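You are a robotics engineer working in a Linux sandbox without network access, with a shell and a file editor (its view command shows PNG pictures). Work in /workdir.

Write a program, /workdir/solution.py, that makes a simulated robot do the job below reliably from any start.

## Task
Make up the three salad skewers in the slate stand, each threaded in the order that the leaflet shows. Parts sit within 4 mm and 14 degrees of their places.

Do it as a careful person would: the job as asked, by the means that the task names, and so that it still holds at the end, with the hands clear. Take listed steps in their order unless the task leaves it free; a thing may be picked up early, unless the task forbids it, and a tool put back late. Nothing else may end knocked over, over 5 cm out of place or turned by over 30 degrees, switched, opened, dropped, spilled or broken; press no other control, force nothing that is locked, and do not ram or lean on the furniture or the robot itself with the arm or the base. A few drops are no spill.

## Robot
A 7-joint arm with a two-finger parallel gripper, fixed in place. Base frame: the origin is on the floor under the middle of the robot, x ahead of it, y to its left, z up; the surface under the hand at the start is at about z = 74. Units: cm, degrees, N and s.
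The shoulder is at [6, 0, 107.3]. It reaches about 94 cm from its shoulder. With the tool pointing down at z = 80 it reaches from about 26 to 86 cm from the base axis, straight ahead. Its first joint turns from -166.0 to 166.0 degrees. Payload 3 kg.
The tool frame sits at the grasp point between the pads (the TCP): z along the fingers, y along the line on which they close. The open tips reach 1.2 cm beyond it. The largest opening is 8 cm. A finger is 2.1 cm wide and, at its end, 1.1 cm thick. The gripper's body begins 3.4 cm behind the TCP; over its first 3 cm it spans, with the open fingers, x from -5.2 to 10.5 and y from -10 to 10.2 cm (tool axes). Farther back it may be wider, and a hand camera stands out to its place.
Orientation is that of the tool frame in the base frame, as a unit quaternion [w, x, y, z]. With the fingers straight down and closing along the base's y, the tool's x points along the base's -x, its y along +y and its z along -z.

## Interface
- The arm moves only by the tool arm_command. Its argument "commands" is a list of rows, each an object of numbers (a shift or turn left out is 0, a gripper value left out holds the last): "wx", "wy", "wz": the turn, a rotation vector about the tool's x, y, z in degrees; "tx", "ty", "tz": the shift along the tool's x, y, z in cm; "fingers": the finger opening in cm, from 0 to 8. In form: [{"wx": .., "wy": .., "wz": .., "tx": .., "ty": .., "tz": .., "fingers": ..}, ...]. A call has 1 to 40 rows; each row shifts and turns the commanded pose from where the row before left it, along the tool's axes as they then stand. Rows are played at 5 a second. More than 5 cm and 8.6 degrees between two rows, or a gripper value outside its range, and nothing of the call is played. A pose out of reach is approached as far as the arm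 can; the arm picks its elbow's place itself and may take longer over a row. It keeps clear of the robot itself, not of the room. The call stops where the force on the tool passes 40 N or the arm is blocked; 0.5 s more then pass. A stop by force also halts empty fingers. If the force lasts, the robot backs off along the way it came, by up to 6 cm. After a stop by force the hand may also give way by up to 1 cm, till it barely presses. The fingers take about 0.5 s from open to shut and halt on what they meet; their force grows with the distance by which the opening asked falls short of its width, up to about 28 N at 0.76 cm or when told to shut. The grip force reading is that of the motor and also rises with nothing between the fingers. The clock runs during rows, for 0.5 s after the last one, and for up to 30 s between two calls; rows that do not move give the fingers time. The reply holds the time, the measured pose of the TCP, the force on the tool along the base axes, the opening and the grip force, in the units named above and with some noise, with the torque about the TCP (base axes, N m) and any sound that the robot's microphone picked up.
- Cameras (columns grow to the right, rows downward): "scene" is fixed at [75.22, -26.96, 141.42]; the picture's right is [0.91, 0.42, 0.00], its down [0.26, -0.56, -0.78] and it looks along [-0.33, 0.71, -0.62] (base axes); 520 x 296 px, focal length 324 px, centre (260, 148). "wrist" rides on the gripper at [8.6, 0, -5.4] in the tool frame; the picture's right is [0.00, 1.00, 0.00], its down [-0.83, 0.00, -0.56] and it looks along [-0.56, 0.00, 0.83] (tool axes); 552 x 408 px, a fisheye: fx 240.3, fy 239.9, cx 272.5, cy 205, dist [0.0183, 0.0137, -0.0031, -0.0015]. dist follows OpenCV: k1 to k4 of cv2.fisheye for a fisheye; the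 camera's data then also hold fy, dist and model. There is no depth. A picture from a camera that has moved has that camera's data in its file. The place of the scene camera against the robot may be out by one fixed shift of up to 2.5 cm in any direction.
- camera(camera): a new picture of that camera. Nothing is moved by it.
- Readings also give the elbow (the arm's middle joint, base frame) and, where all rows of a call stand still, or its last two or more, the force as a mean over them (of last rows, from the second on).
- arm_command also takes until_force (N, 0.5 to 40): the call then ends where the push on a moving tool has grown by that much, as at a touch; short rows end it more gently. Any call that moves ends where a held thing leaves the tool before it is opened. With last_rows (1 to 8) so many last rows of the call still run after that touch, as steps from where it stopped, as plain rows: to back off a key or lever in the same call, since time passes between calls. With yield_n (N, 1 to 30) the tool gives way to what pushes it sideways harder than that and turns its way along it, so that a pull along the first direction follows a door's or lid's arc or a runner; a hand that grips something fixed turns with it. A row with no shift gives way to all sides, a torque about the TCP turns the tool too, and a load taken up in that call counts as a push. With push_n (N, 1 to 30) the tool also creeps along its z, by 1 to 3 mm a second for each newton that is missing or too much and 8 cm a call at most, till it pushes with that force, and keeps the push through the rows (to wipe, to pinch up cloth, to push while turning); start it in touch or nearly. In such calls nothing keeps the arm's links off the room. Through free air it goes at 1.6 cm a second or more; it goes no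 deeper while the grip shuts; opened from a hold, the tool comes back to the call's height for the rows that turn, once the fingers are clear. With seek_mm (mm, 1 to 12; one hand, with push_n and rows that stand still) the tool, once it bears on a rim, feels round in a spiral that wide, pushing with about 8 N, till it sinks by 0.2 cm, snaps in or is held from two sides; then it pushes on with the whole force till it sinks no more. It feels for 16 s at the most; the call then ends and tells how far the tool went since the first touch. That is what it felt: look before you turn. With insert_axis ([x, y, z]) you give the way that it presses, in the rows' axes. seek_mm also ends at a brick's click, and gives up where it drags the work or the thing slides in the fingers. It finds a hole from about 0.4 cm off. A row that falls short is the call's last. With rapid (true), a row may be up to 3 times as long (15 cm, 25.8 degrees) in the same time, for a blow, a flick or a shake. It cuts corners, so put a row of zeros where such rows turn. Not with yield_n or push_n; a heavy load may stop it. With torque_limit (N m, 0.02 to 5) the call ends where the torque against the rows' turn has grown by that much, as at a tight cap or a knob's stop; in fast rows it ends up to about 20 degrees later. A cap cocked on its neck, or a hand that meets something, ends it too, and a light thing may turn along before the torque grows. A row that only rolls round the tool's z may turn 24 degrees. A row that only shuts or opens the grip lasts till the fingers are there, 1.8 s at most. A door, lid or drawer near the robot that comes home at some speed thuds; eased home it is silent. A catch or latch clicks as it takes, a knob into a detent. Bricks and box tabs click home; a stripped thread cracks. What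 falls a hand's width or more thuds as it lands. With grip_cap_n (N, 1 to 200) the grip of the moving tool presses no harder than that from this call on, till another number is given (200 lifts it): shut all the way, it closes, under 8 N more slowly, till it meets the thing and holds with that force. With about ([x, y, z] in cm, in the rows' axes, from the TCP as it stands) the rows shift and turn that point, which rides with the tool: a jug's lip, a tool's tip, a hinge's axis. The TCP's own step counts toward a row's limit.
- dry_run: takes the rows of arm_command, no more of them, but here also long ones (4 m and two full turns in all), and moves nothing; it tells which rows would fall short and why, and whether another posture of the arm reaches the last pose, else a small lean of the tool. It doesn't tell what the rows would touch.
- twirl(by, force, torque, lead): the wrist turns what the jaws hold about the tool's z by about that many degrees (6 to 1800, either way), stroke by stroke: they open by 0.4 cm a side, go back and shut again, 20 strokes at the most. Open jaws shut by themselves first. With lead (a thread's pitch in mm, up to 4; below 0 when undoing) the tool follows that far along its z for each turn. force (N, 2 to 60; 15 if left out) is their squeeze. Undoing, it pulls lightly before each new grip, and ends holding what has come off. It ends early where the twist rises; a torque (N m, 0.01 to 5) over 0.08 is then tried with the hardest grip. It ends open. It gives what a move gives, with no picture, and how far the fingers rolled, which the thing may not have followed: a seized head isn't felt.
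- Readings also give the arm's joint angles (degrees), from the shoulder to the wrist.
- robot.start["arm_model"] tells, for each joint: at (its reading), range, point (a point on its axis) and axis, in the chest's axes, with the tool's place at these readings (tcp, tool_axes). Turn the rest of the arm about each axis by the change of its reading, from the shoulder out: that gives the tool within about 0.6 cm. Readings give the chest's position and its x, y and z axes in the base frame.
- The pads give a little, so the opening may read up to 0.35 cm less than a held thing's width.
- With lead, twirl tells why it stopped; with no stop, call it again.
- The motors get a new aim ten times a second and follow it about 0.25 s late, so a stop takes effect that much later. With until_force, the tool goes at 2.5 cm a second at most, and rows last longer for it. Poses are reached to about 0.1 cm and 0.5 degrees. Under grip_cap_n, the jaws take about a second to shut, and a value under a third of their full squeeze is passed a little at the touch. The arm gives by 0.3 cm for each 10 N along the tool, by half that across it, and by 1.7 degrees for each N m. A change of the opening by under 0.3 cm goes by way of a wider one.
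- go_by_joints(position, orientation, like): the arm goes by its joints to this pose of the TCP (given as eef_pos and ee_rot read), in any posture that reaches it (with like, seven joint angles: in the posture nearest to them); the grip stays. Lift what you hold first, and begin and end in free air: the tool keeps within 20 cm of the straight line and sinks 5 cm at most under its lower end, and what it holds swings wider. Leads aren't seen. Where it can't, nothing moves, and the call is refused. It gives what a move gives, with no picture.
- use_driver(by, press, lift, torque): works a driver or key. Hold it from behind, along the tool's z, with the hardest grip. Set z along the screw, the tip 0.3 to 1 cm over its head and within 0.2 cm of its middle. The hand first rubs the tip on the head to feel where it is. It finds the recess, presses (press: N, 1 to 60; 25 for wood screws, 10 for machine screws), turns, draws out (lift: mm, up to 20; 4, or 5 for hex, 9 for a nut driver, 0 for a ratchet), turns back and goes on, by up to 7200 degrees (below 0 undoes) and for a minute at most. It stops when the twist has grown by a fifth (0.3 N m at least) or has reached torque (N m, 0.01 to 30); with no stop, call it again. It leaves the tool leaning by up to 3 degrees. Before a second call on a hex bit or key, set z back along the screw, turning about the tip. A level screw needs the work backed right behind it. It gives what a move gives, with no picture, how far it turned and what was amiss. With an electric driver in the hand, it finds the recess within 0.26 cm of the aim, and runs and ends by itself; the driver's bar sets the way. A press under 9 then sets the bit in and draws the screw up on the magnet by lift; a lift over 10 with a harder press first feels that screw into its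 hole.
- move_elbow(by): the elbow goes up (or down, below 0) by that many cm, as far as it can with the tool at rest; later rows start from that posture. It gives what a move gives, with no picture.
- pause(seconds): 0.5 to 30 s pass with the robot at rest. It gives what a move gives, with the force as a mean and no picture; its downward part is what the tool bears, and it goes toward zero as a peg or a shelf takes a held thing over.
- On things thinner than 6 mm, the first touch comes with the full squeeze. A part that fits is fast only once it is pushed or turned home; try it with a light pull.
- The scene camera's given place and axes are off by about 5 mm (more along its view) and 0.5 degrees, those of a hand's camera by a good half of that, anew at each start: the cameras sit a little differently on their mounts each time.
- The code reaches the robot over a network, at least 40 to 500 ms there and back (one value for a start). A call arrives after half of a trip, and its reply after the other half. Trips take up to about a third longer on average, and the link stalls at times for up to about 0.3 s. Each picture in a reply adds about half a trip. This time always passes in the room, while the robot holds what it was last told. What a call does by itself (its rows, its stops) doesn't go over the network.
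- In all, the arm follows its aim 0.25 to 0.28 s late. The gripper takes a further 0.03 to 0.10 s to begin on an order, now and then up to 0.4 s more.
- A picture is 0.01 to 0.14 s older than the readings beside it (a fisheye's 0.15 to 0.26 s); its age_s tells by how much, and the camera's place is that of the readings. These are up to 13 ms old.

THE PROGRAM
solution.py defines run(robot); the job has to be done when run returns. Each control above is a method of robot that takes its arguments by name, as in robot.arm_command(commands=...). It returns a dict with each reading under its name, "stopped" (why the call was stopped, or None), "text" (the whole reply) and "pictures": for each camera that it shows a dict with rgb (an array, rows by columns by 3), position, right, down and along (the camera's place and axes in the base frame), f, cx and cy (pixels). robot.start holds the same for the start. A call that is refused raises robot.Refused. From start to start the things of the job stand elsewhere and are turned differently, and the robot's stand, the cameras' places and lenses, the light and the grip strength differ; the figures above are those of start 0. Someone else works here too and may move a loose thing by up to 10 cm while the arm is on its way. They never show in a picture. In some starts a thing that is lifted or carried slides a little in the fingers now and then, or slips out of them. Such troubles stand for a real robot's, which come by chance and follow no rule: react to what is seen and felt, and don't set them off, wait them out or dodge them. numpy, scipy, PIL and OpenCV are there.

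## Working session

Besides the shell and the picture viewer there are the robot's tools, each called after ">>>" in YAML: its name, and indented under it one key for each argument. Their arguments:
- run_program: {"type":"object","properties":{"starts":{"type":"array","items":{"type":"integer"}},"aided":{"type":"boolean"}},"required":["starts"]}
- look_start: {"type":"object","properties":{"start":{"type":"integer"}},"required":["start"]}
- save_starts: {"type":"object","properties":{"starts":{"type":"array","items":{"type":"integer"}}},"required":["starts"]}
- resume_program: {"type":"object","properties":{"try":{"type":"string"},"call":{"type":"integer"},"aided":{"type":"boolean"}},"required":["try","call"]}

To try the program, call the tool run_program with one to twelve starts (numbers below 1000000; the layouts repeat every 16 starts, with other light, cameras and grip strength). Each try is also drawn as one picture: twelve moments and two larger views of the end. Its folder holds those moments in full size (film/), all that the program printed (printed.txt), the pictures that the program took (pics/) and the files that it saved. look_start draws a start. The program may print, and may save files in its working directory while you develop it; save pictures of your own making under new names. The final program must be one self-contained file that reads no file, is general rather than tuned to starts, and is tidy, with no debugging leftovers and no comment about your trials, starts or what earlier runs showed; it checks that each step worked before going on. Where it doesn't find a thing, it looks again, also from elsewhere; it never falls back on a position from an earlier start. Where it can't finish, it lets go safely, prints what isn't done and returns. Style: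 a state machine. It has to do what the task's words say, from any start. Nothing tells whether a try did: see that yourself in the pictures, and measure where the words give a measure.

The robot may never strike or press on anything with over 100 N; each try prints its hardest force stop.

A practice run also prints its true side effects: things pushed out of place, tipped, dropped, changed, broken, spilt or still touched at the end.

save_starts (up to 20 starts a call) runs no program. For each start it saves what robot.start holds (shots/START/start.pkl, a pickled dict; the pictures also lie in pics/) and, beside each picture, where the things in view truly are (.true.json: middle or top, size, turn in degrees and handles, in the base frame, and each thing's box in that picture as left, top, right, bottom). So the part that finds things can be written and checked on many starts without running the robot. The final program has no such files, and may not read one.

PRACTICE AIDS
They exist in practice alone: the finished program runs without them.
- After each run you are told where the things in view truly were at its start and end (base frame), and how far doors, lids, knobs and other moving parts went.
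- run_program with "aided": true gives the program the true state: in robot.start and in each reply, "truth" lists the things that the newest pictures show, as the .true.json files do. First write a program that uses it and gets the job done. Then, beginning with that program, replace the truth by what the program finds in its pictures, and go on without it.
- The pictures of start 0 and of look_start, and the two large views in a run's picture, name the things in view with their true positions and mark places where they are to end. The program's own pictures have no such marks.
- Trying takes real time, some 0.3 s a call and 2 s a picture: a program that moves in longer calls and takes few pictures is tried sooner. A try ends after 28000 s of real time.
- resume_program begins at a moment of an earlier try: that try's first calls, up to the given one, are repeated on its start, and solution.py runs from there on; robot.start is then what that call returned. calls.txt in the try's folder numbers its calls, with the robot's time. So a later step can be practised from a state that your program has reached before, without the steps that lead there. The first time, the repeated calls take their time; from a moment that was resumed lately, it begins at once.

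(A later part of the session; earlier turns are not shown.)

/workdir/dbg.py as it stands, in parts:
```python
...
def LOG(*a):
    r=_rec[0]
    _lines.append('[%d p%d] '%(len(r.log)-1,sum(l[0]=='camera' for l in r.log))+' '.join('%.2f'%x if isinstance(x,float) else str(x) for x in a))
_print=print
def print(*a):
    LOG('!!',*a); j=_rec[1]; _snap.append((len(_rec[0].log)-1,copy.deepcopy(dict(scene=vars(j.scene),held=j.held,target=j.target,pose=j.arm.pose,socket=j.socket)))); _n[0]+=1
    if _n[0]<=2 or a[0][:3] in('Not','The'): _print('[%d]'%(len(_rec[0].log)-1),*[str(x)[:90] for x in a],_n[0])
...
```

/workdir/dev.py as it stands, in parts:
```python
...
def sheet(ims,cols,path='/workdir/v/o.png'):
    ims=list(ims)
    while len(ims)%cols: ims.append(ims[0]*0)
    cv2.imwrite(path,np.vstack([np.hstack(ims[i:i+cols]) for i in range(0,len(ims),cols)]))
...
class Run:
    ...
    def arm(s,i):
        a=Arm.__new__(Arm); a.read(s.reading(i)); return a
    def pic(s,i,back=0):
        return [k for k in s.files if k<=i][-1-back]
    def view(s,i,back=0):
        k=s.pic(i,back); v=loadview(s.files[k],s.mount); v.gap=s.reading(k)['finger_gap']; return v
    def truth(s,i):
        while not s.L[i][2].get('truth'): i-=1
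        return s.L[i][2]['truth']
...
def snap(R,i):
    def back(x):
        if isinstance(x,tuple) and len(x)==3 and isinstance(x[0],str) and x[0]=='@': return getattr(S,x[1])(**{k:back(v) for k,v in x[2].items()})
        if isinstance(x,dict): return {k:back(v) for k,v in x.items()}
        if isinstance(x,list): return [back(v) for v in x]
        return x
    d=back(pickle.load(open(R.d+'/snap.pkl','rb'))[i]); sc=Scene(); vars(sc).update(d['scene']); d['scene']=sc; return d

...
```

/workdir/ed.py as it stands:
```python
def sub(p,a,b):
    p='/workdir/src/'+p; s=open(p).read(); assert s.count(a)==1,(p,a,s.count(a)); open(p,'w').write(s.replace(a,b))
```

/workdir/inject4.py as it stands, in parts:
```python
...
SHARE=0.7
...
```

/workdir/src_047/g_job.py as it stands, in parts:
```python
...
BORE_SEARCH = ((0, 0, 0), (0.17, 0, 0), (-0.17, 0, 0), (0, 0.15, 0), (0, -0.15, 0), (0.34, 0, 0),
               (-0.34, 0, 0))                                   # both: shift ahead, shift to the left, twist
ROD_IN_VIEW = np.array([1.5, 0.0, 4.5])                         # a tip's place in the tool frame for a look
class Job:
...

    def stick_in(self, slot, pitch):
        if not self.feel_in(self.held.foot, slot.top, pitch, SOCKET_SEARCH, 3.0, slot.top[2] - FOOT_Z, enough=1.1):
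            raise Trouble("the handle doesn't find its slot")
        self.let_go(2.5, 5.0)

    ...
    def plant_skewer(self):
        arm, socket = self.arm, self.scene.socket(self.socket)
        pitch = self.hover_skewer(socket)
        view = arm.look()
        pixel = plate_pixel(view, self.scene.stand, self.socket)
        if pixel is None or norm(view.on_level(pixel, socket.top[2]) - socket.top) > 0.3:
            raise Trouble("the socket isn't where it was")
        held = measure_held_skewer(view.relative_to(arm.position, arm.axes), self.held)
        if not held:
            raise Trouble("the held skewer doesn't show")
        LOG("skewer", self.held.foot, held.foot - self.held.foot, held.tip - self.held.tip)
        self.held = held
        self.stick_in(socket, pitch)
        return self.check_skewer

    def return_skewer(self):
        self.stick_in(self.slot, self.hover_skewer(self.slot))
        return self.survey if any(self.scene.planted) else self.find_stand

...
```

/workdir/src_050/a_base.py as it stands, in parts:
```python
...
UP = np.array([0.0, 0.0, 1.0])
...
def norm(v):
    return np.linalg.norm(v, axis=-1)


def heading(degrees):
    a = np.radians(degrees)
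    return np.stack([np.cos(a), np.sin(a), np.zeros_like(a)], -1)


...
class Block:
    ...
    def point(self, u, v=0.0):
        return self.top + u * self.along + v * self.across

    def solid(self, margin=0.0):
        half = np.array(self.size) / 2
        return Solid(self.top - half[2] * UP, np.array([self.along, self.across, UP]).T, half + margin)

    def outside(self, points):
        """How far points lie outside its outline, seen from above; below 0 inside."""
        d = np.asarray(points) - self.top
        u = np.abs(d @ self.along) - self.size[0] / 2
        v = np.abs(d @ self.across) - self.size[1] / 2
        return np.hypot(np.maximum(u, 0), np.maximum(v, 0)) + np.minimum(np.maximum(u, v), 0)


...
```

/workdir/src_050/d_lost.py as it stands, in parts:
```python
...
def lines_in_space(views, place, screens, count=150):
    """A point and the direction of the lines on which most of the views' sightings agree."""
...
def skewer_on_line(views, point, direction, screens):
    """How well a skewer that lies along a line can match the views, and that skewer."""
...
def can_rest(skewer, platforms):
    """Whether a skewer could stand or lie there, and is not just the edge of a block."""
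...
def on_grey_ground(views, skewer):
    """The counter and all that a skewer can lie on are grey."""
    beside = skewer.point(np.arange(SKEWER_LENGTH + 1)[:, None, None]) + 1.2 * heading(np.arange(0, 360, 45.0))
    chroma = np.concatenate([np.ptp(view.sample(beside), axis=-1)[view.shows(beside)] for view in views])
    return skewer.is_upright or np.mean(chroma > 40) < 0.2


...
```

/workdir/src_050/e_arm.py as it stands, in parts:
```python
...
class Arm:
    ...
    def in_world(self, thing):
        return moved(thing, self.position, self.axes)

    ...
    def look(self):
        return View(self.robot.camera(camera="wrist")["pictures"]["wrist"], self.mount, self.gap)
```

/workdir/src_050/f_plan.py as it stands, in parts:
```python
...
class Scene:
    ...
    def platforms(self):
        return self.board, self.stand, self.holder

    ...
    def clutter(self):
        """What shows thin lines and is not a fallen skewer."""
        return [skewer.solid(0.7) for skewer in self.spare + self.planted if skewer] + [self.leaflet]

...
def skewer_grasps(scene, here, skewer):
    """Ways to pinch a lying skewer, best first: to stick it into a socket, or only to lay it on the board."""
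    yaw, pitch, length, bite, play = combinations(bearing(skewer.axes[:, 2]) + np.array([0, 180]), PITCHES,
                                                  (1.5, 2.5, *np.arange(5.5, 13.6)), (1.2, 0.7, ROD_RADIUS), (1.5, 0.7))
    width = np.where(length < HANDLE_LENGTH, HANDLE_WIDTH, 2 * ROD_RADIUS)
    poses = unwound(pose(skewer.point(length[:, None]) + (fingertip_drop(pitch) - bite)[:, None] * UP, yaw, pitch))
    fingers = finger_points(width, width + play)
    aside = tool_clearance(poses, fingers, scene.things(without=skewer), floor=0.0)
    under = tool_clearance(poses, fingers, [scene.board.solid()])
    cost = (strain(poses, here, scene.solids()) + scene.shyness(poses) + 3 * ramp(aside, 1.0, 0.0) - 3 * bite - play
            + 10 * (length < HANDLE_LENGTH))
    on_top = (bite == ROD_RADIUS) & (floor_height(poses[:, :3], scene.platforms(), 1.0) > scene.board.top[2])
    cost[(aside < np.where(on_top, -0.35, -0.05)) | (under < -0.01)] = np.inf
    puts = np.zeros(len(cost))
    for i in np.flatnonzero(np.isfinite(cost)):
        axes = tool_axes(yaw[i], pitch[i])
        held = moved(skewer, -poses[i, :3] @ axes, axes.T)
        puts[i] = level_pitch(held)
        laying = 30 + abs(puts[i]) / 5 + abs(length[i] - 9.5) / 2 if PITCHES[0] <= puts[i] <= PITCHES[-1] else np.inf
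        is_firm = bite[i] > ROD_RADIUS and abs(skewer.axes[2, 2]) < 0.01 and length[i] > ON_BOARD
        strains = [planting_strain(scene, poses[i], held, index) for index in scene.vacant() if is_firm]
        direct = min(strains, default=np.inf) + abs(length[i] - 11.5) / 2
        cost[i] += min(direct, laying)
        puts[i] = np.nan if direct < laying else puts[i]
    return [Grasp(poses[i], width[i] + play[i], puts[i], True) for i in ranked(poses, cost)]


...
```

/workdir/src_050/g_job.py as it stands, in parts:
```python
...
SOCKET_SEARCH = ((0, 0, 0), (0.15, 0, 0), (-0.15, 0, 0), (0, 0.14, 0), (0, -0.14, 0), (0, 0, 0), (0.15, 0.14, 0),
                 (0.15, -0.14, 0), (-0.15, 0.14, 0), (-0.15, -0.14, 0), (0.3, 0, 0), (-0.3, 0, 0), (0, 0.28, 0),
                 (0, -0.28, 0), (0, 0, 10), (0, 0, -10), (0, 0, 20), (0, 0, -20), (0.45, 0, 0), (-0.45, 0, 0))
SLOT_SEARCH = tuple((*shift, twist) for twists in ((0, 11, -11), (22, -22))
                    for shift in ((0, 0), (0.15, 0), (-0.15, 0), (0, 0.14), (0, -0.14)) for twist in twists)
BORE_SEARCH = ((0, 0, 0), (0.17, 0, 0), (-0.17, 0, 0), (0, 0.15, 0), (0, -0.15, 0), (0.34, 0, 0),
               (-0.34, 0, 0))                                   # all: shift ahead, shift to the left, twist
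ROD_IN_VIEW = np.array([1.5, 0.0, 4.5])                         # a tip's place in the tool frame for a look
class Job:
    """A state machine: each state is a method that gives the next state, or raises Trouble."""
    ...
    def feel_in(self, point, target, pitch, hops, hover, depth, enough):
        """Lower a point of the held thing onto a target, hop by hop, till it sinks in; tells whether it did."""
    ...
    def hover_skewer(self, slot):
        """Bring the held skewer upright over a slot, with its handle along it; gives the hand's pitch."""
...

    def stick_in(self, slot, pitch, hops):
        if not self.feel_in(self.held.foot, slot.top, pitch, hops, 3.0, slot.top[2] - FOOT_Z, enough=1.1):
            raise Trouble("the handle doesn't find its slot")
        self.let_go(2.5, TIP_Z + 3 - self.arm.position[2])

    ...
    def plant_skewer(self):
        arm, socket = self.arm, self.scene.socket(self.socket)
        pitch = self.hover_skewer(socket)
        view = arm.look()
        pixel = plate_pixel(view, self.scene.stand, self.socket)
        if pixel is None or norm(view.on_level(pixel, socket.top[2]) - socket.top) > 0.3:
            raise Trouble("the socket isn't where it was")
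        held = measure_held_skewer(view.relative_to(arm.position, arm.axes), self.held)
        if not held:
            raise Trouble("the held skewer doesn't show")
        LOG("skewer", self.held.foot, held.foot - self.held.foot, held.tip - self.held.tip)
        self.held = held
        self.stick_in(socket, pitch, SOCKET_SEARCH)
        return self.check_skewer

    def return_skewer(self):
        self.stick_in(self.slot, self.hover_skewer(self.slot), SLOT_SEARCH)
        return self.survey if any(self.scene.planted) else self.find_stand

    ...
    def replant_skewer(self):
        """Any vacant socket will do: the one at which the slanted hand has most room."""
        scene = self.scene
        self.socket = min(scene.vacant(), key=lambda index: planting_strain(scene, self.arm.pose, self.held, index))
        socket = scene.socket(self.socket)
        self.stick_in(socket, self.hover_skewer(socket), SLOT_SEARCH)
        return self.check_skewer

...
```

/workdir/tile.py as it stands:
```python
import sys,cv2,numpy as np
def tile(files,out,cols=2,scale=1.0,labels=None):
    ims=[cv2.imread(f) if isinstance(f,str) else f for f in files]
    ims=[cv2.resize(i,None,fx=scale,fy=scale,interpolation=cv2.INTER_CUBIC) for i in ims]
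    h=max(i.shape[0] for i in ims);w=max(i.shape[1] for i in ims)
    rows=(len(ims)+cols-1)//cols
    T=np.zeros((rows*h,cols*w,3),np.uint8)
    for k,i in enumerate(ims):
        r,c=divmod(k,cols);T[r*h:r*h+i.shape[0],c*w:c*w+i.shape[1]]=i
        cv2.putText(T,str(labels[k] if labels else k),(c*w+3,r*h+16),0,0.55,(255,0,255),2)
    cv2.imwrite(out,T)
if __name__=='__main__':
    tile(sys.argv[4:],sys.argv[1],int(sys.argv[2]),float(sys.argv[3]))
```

```bash
cd /workdir; cat > t96.py <<'E'
from dev import *
R=Run('050_start581'); print(R.stand)
for i in range(186,230):
    n,k,rep=R.L[i]
    if n=='arm_command':
        a=R.arm(i); print(i,a.pose,rep['finger_gap'],rep['wrist_force'],(rep['stopped'] or '')[:40],len(k['commands']))
print([t for t in R.truth(196) if 'skewer' in t['name'] or 'stand' in t['name']])
ims=[cv2.imread(R.files[R.pic(196)]),cv2.imread(R.files[R.pic(180)])]
R2=Run('050_start577'); ims+=[cv2.imread(R2.files[R2.pic(81,b)]) for b in (4,3,2,1,0)]+[cv2.imread(R2.files[R2.pic(148,b)]) for b in (1,)]
sheet(ims[:2],2,'v/a.png'); sheet(ims[2:],3,'v/o.png')
print([t for t in R2.truth(81) if 'steel' in t['name']])
E
python3 t96.py
```

```text
Block(top=array([21.32, 56.58, 77.36]), yaw=np.float64(-44.827812512217236), size=(24.8, 7.8, 3.2))
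186 [ 64.37  28.65  78.48 -44.55 -45.13] 0.12 [0.2, 0.0, 0.0]  5
188 [ 21.96  54.27  94.76 213.61  40.71] 0.12 [-0.4, 0.0, 0.7]  40
189 [ 20.15  55.43  94.86 224.94  44.82] 0.12 [0.1, 0.1, -1.2]  4
190 [ 20.22  55.45  89.34 224.92  44.92] 0.12 [0.1, -1.2, -0.2] stopped in row 34: the force on the tool 40
191 [ 20.22  55.45  89.34 224.92  44.92] 0.12 [-0.9, 0.2, 0.6] stopped in row 2: the force on the tool  12
192 [ 20.24  55.34  94.85 224.86  44.41] 0.12 [0.1, -0.2, -1.0]  7
195 [ 21.45  56.7   95.34 224.84  45.07] 0.12 [-0.2, -0.3, -0.8]  4
197 [ 21.57  56.78  92.42 224.96  44.96] 0.12 [0.0, 0.0, -0.2]  7
198 [ 21.57  56.78  92.31 224.84  45.07] 0.12 [-0.3, -0.7, -0.2]  1
199 [ 21.51  56.86  89.34 224.84  45.07] 0.12 [0.1, -0.3, 0.9] stopped in row 19: the force on the tool 32
200 [ 21.5   56.85  89.32 224.84  45.07] 0.12 [-0.9, -0.2, 0.2] stopped in row 2: the force on the tool  15
201 [ 21.46  56.86  92.37 224.84  45.07] 0.12 [-0.2, 0.0, 0.0]  5
202 [ 21.47  56.78  92.26 236.07  44.48] 0.12 [-0.7, 0.9, -0.7]  5
203 [ 21.47  56.67  92.37 235.89  44.41] 0.12 [0.8, 0.1, -0.8]  1
204 [ 21.39  56.76  92.36 235.89  44.41] 0.12 [0.2, 0.3, -0.6]  1
205 [ 21.46  56.7   92.35 235.89  44.41] 0.12 [-0.3, 0.4, -0.5]  1
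206 [ 21.46  56.82  89.35 235.89  44.41] 0.12 [-0.8, 0.2, 0.4] stopped in row 20: the force on the tool 32
207 [ 21.5   56.78  89.36 235.91  44.55] 0.12 [0.5, 0.3, 1.1] stopped in row 2: the force on the tool  14
208 [ 21.49  56.72  92.35 235.89  44.41] 0.12 [-0.2, 0.8, 0.4]  5
209 [ 21.5   56.71  92.33 214.05  45.09] 0.12 [-0.3, -0.9, -0.5]  6
210 [ 21.57  56.79  92.33 214.05  45.09] 0.12 [-0.6, -0.5, 0.1]  1
211 [ 21.63  56.68  92.33 214.05  45.09] 0.12 [-0.3, -0.1, -0.4]  1
212 [ 21.68  56.69  89.35 214.05  45.09] 0.12 [-0.8, -0.9, 1.4] stopped in row 20: the force on the tool 32
213 [ 21.68  56.68  89.35 214.1   45.12] 0.12 [0.8, 0.4, -0.1] stopped in row 2: the force on the tool  15
214 [ 21.7   56.66  92.25 214.05  45.09] 0.12 [0.3, 1.0, 0.0]  5
215 [ 21.36  56.7   92.38 224.71  45.05] 0.12 [0.0, 0.4, 0.2]  5
216 [ 21.49  56.68  92.27 224.71  45.05] 0.12 [0.0, -1.0, -0.4]  1
217 [ 21.34  56.7   92.38 224.71  45.05] 0.12 [0.7, 0.4, 0.6]  1
218 [ 21.51  56.69  92.38 224.71  45.05] 0.12 [0.0, -0.6, -0.6]  1
219 [ 21.5   56.69  92.38 224.71  45.05] 0.12 [-0.6, 0.0, -0.1]  1
220 [ 21.35  56.75  92.3  224.71  45.05] 0.12 [0.0, 1.4, 0.6]  1
221 [ 21.5   56.74  92.28 224.71  45.05] 0.12 [-0.2, -0.1, -0.1]  1
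222 [ 21.43  56.66  92.4  224.71  45.05] 0.12 [-0.6, -0.4, -0.1]  1
223 [ 21.41  56.67  89.27 224.71  45.05] 0.12 [0.6, 0.7, -0.8] stopped in row 21: the force on the tool 32
224 [ 21.4   56.67  89.26 224.64  44.87] 0.12 [-0.1, 0.8, -0.7] stopped in row 2: the force on the tool  14
225 [ 21.37  56.56  92.4  224.67  45.01] 0.12 [-0.1, -0.4, 0.4]  6
226 [ 21.35  56.74  92.31 236.03  45.04] 0.12 [-0.2, 0.7, 0.2]  5
227 [ 21.38  56.79  89.32 236.03  45.04] 0.12 [0.0, 0.1, 0.3] stopped in row 20: the force on the tool 32
228 [ 21.38  56.79  89.32 235.85  44.97] 0.12 [-0.1, -0.1, 0.6] stopped in row 2: the force on the tool  14
229 [ 21.46  56.75  92.26 235.91  44.86] 0.12 [0.0, -0.5, -0.3]  5
[{'name': 'steel skewer', 'centre': [21.3, 56.5, 90.9], 'size': [1.2, 0.3, 15.0], 'yaw': 135.0, 'tilt': 0, 'foot_top_z': [83.4, 98.4]}, {'name': 'steel skewer', 'centre': [5.3, 73.8, 82.5], 'size': [1.2, 0.3, 15.0], 'yaw': 31.0, 'tilt': 0, 'foot_top_z': [75.0, 90.0]}, {'name': 'steel skewer', 'centre': [9.2, 76.0, 82.5], 'size': [1.2, 0.3, 15.0], 'yaw': 31.0, 'tilt': 0, 'foot_top_z': [75.0, 90.0]}]
[{'name': 'steel skewer', 'centre': [9.7, 68.8, 74.1], 'size': [1.2, 0.3, 15.0], 'yaw': 47.0, 'tilt': 90, 'foot_top_z': [74.0, 74.3]}, {'name': 'steel skewer', 'centre': [2.9, 79.5, 82.5], 'size': [1.2, 0.3, 15.0], 'yaw': 64.0, 'tilt': 0, 'foot_top_z': [75.0, 90.0]}, {'name': 'steel skewer', 'centre': [4.9, 83.6, 82.5], 'size': [1.2, 0.3, 15.0], 'yaw': 64.0, 'tilt': 0, 'foot_top_z': [75.0, 90.0]}]
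```

View /workdir/v/a.png

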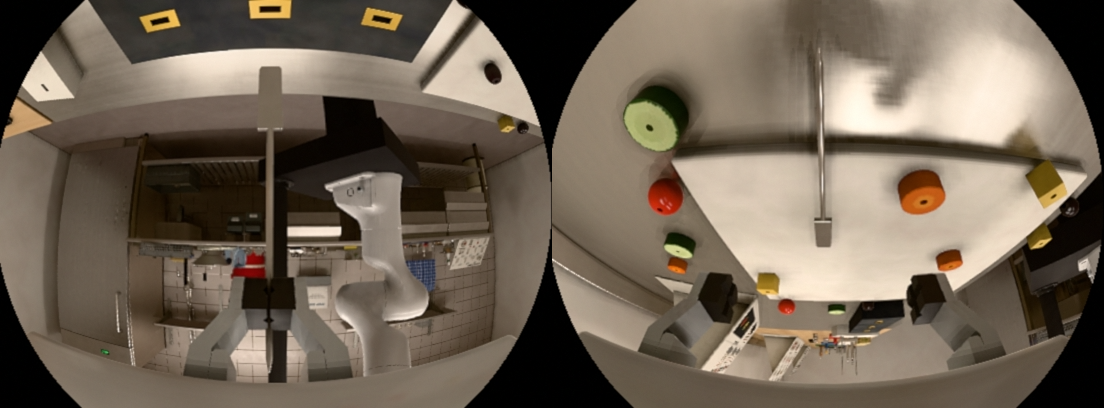

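View /workdir/v/o.png

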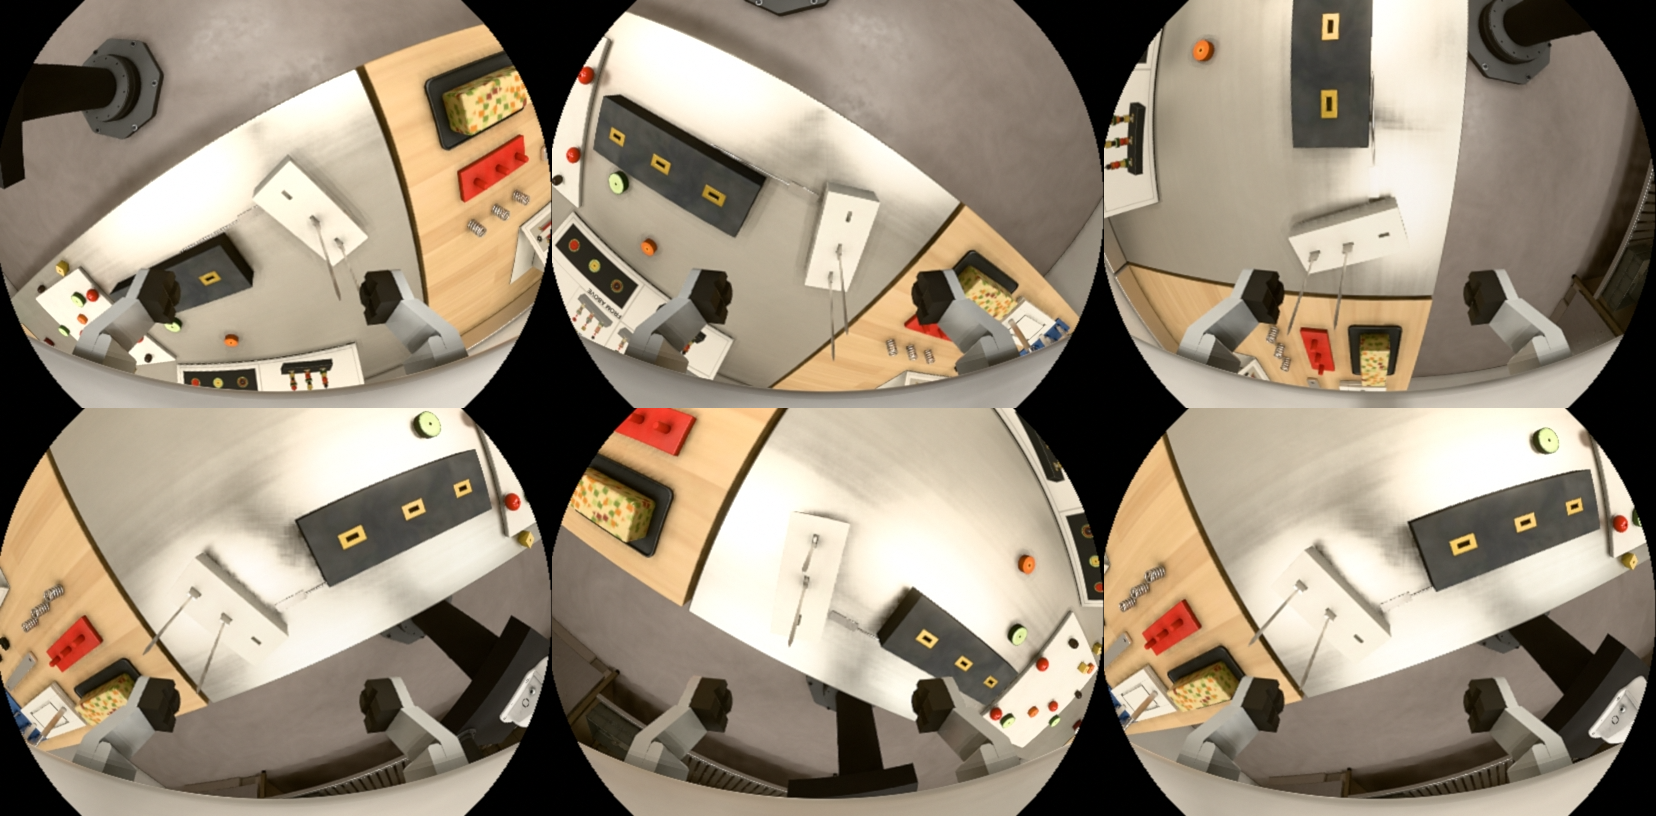

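```bash
cd /workdir; cat > t97.py <<'E'
from dev import *
R=Run('050_start590')
for i in list(range(117,123))+list(range(149,154)):
    n,k,rep=R.L[i]
    if n=='arm_command':
        a=R.arm(i); print(i,a.pose,rep['finger_gap'],rep['grip_force'],rep['wrist_force'],(rep['stopped'] or '')[:60],len(k['commands']),{x:y for x,y in k.items() if x!='commands'})
print(R.board,[t for t in R.truth(147) if 'board' in t['name'] or 'steel' in t['name']])
print(np.array([[r.get(x,0) for x in ('tx','ty','tz','wx','wy','wz')] for r in R.L[121][1]['commands'][:16]]))
R=Run('050_start577'); sc=snap(R,63)['scene']
for i in (81,148,174):
    V=[R.view(i,b) for b in range(5)]; place=np.array([3.67,74.45,74.])
    screens=sc.clutter()+[b.solid(-.1) for b in sc.platforms()]
    p,d=np.array([9.7,68.8,74.15]),heading(-43.)
    s,sk=skewer_on_line(V,p,d,screens); print(i,s,sk.middle,sk.axes[:,2],can_rest(sk,sc.platforms()),on_grey_ground(V,sk),sc.stand.outside(sk.point(np.arange(16)[:,None])))
    L=lines_in_space(V,place,sc.clutter()); e=[(round(float(norm(np.cross(p-q,r))+4*norm(np.cross(d,r))),2),j) for j,(q,r) in enumerate(L)]; print(sorted(e)[:4])
    for _,j in sorted(e)[:3]:
        s,sk=skewer_on_line(V,*L[j],screens); print('   ',s,sk.middle,sk.axes[:,2],can_rest(sk,sc.platforms()))
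E
python3 t97.py
```

```text
117 [ 49.63 -15.14  75.61 -89.62 -44.97] 1.83 0.1 [-0.1, 0.2, 0.9] stopped in row 17: the force on the tool changed by as much  17 {'until_force': 2.5}
118 [ 49.63 -15.14  75.61 -89.62 -44.97] 0.17 39.9 [-0.2, 0.6, 0.0]  3 {'grip_cap_n': 200}
119 [ 49.66 -15.14  78.6  -89.19 -45.08] 0.17 40.0 [0.7, -0.4, 0.3]  5 {}
121 [ 50.43  -6.01  94.97 -41.95 -29.32] 0.0 30.0 [-0.1, 3.2, 0.5] stopped in row 14: the held thing left the tool; the command 40 {}
122 [ 50.35  -6.36  94.96 -42.4  -29.3 ] 0.0 30.7 [0.4, -0.3, 0.5]  5 {}
150 [ 50.06 -13.81  79.32 -74.04 -49.91] 1.79 0.1 [0.0, 0.0, 0.3]  14 {}
151 [ 50.04 -13.83  76.71 -74.04 -49.91] 1.78 0.1 [-0.1, 0.5, 2.4] stopped in row 15: the force on the tool changed by as much  17 {'until_force': 2.5}
152 [ 50.06 -13.82  76.71 -74.15 -49.8 ] 1.79 0.0 [-0.1, -0.7, 0.9] stopped in row 2: the force on the tool changed by as much a 4 {'until_force': 2.5}Traceback (most recent call last):
  File "/workdir/t97.py", line 4, in <module>
    n,k,rep=R.L[i]
            ~~~^^^
IndexError: list index out of range
```

```bash
cd /workdir; sed -i 's/range(149,154)/range(149,153)/' t97.py; python3 t97.py | tail -n +9
```

```text
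Block(top=array([59.61,  2.23, 75.2 ]), yaw=np.float64(-89.84969412907768), size=(29.7, 29.7, 1.2)) [{'name': 'steel skewer', 'centre': [48.4, -7.8, 75.3], 'size': [1.2, 0.3, 15.0], 'yaw': 16.0, 'tilt': 90, 'foot_top_z': [75.2, 75.5]}, {'name': 'steel skewer', 'centre': [52.7, 57.7, 82.5], 'size': [1.2, 0.3, 15.0], 'yaw': 13.0, 'tilt': 0, 'foot_top_z': [75.0, 90.0]}, {'name': 'steel skewer', 'centre': [57.1, 58.7, 82.5], 'size': [1.2, 0.3, 15.0], 'yaw': 13.0, 'tilt': 0, 'foot_top_z': [75.0, 90.0]}]
[[ 1.44  0.01 -1.43  0.11  0.    0.11]
 [ 2.88 -0.   -2.87  0.    0.   -0.  ]
 [ 2.88 -0.   -2.87 -0.    0.   -0.  ]
 [ 2.88 -0.   -2.87 -0.    0.   -0.  ]
 [ 1.44 -0.   -1.43 -0.    0.   -0.  ]
 [ 0.49  0.06  0.49  2.62 -1.25 -2.67]
 [ 1.    0.22  0.96  5.06 -2.5  -5.5 ]
 [ 1.01  0.39  0.89  4.81 -2.5  -5.72]
 [ 1.    0.56  0.8   4.56 -2.5  -5.92]
 [ 0.96  0.73  0.71  4.29 -2.5  -6.12]
 [ 0.91  0.88  0.61  4.02 -2.5  -6.3 ]
 [ 0.83  1.01  0.5   3.74 -2.5  -6.47]
 [ 0.73  1.13  0.4   3.46 -2.5  -6.63]
 [ 0.61  1.23  0.3   3.17 -2.5  -6.77]
 [ 0.47  1.3   0.21  2.87 -2.5  -6.9 ]
 [ 0.31  1.36  0.12  2.56 -2.5  -7.02]]
81 0.314287239540375 [11.12 67.48 74.15] [-0.73  0.68  0.  ] False True [0.34 0.37 0.4  0.44 0.47 0.51 0.54 0.57 0.61 0.64 0.67 1.18 2.08 3.04 4.03 5.01]
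[(0.58, 13), (1.63, 16), (3.96, 12), (4.29, 5)]
    0.3318668793072101 [ 8.64 70.07 74.08] [-0.72  0.69 -0.09] False
    0.28081619902911537 [ 6.85 71.8  73.55] [-0.69  0.67 -0.27] False
    0.2155193564840946 [ 9.15 72.67 79.86] [ 0.05 -0.54 -0.84] False
148 0.2722245693643406 [11.48 67.14 74.15] [-0.73  0.68  0.  ] False True [0.32 0.35 0.39 0.42 0.46 0.49 0.52 0.56 0.59 0.62 0.66 0.82 1.62 2.56 3.53 4.52]
[(3.93, 48), (4.02, 16), (4.29, 14), (4.46, 53)]
    0.11455879517158077 [ 9.58 69.02 73.97] [-0.28  0.31  0.91] False
    0.18878162924766526 [ 9.39 72.71 79.98] [-0.03  0.52  0.85] False
    0.13813526590923847 [10.65 70.3  74.35] [-0.64 -0.74 -0.19] False
174 0.2840573490392853 [11.94 66.71 74.15] [-0.73  0.68  0.  ] False True [0.3  0.33 0.37 0.4  0.43 0.47 0.5  0.53 0.57 0.6  0.64 0.67 1.08 1.96 2.92 3.9 ]
[(4.05, 22), (4.47, 15), (5.01, 24), (9.27, 58)]
    0.16294149563300508 [ 9.54 72.7  80.31] [0.   0.51 0.86] False
    0.1511454449750275 [10.55 70.31 74.59] [-0.68 -0.73 -0.12] False
    0.24117736702404863 [13.45 76.05 88.32] [-0.21 -0.39 -0.9 ] False
```

```bash
cd /workdir; python3 - <<'E'
from ed import sub
sub('g_job.py','''SLOT_SEARCH = tuple((*shift, twist) for twists in ((0, 11, -11), (22, -22))
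                    for shift in ((0, 0), (0.15, 0), (-0.15, 0), (0, 0.14), (0, -0.14)) for twist in twists)
''','')
sub('g_job.py','''    def stick_in(self, slot, pitch, hops):
        if not self.feel_in(self.held.foot, slot.top, pitch, hops, 3.0,''','''    def stick_in(self, slot, pitch):
        if not self.feel_in(self.held.foot, slot.top, pitch, SOCKET_SEARCH, 3.0,''')
sub('g_job.py','''self.stick_in(socket, pitch, SOCKET_SEARCH)''','''self.stick_in(socket, pitch)''')
sub('g_job.py','''self.hover_skewer(self.slot), SLOT_SEARCH)''','''self.hover_skewer(self.slot))''')
sub('g_job.py','''self.hover_skewer(socket), SLOT_SEARCH)''','''self.hover_skewer(socket))''')
sub('g_job.py','''# all: shift ahead, shift to the left, twist''','''# both: shift ahead, shift to the left, twist''')
sub('f_plan.py','''[scene.board.solid()])
    cost = (strain''','''[scene.board.solid(np.array([0.5, 0.5, 0.0]))])
    cost = (strain''')
E
cat > inject4b.py <<'E'

WHICH[:]=[0,0,0,1,1,2]; SHARE=1.0
Job.choose=_choose
class Done(BaseException): pass
def tr(self):
    self.arm.look(); k=[s for s in self.scene.spare+self.scene.planted if s]
    return [(t['centre'],t['yaw'],t['tilt'],round(t['foot_top_z'][1]-t['foot_top_z'][0],1)) for t in _rec[0].truth or [] if t['name']=='steel skewer' and all(norm(np.array(t['centre'])-s.middle)>1 for s in k)]
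_stick=Job.stick_in
def stick_in(self,slot,pitch):
    if _done and abs(pitch)>36: LOG('hover',float(pitch),self.arm.in_world(self.held).middle,tr(self),float(slot.yaw))
    _stick(self,slot,pitch)
Job.stick_in=stick_in
_check=Job.check_skewer
def check_skewer(self):
    r=_check(self)
    LOG('planted',self.socket)
    if all(self.scene.planted): _print('ALL THREE'); raise Done()
    return r
Job.check_skewer=check_skewer
_play=Arm.play
def play(self,rows,**k):
    if _done and (len(_rec[0].log)-_done[0]>330 or _rec[1].troubles>5): _print('GAVE UP'); raise Done()
    return _play(self,rows,**k)
Arm.play=play
_run=Job.run
def jrun(self):
    with contextlib.suppress(Done): _run(self)
Job.run=jrun
_cr=Scene.is_cramped; Scene.is_cramped=lambda s,p:False
Job.search=lambda self:(setattr(self,'searched',True),self.choose)[1]
E
diff <(sed -n '/def return_skewer/,/def check/p' src_047/g_job.py) <(sed -n '/def return_skewer/,/def check/p' src/g_job.py); sh mk.sh dbg.py inject4.py inject4b.py; python3 -c "import solution"
```

```text
(no output)
```

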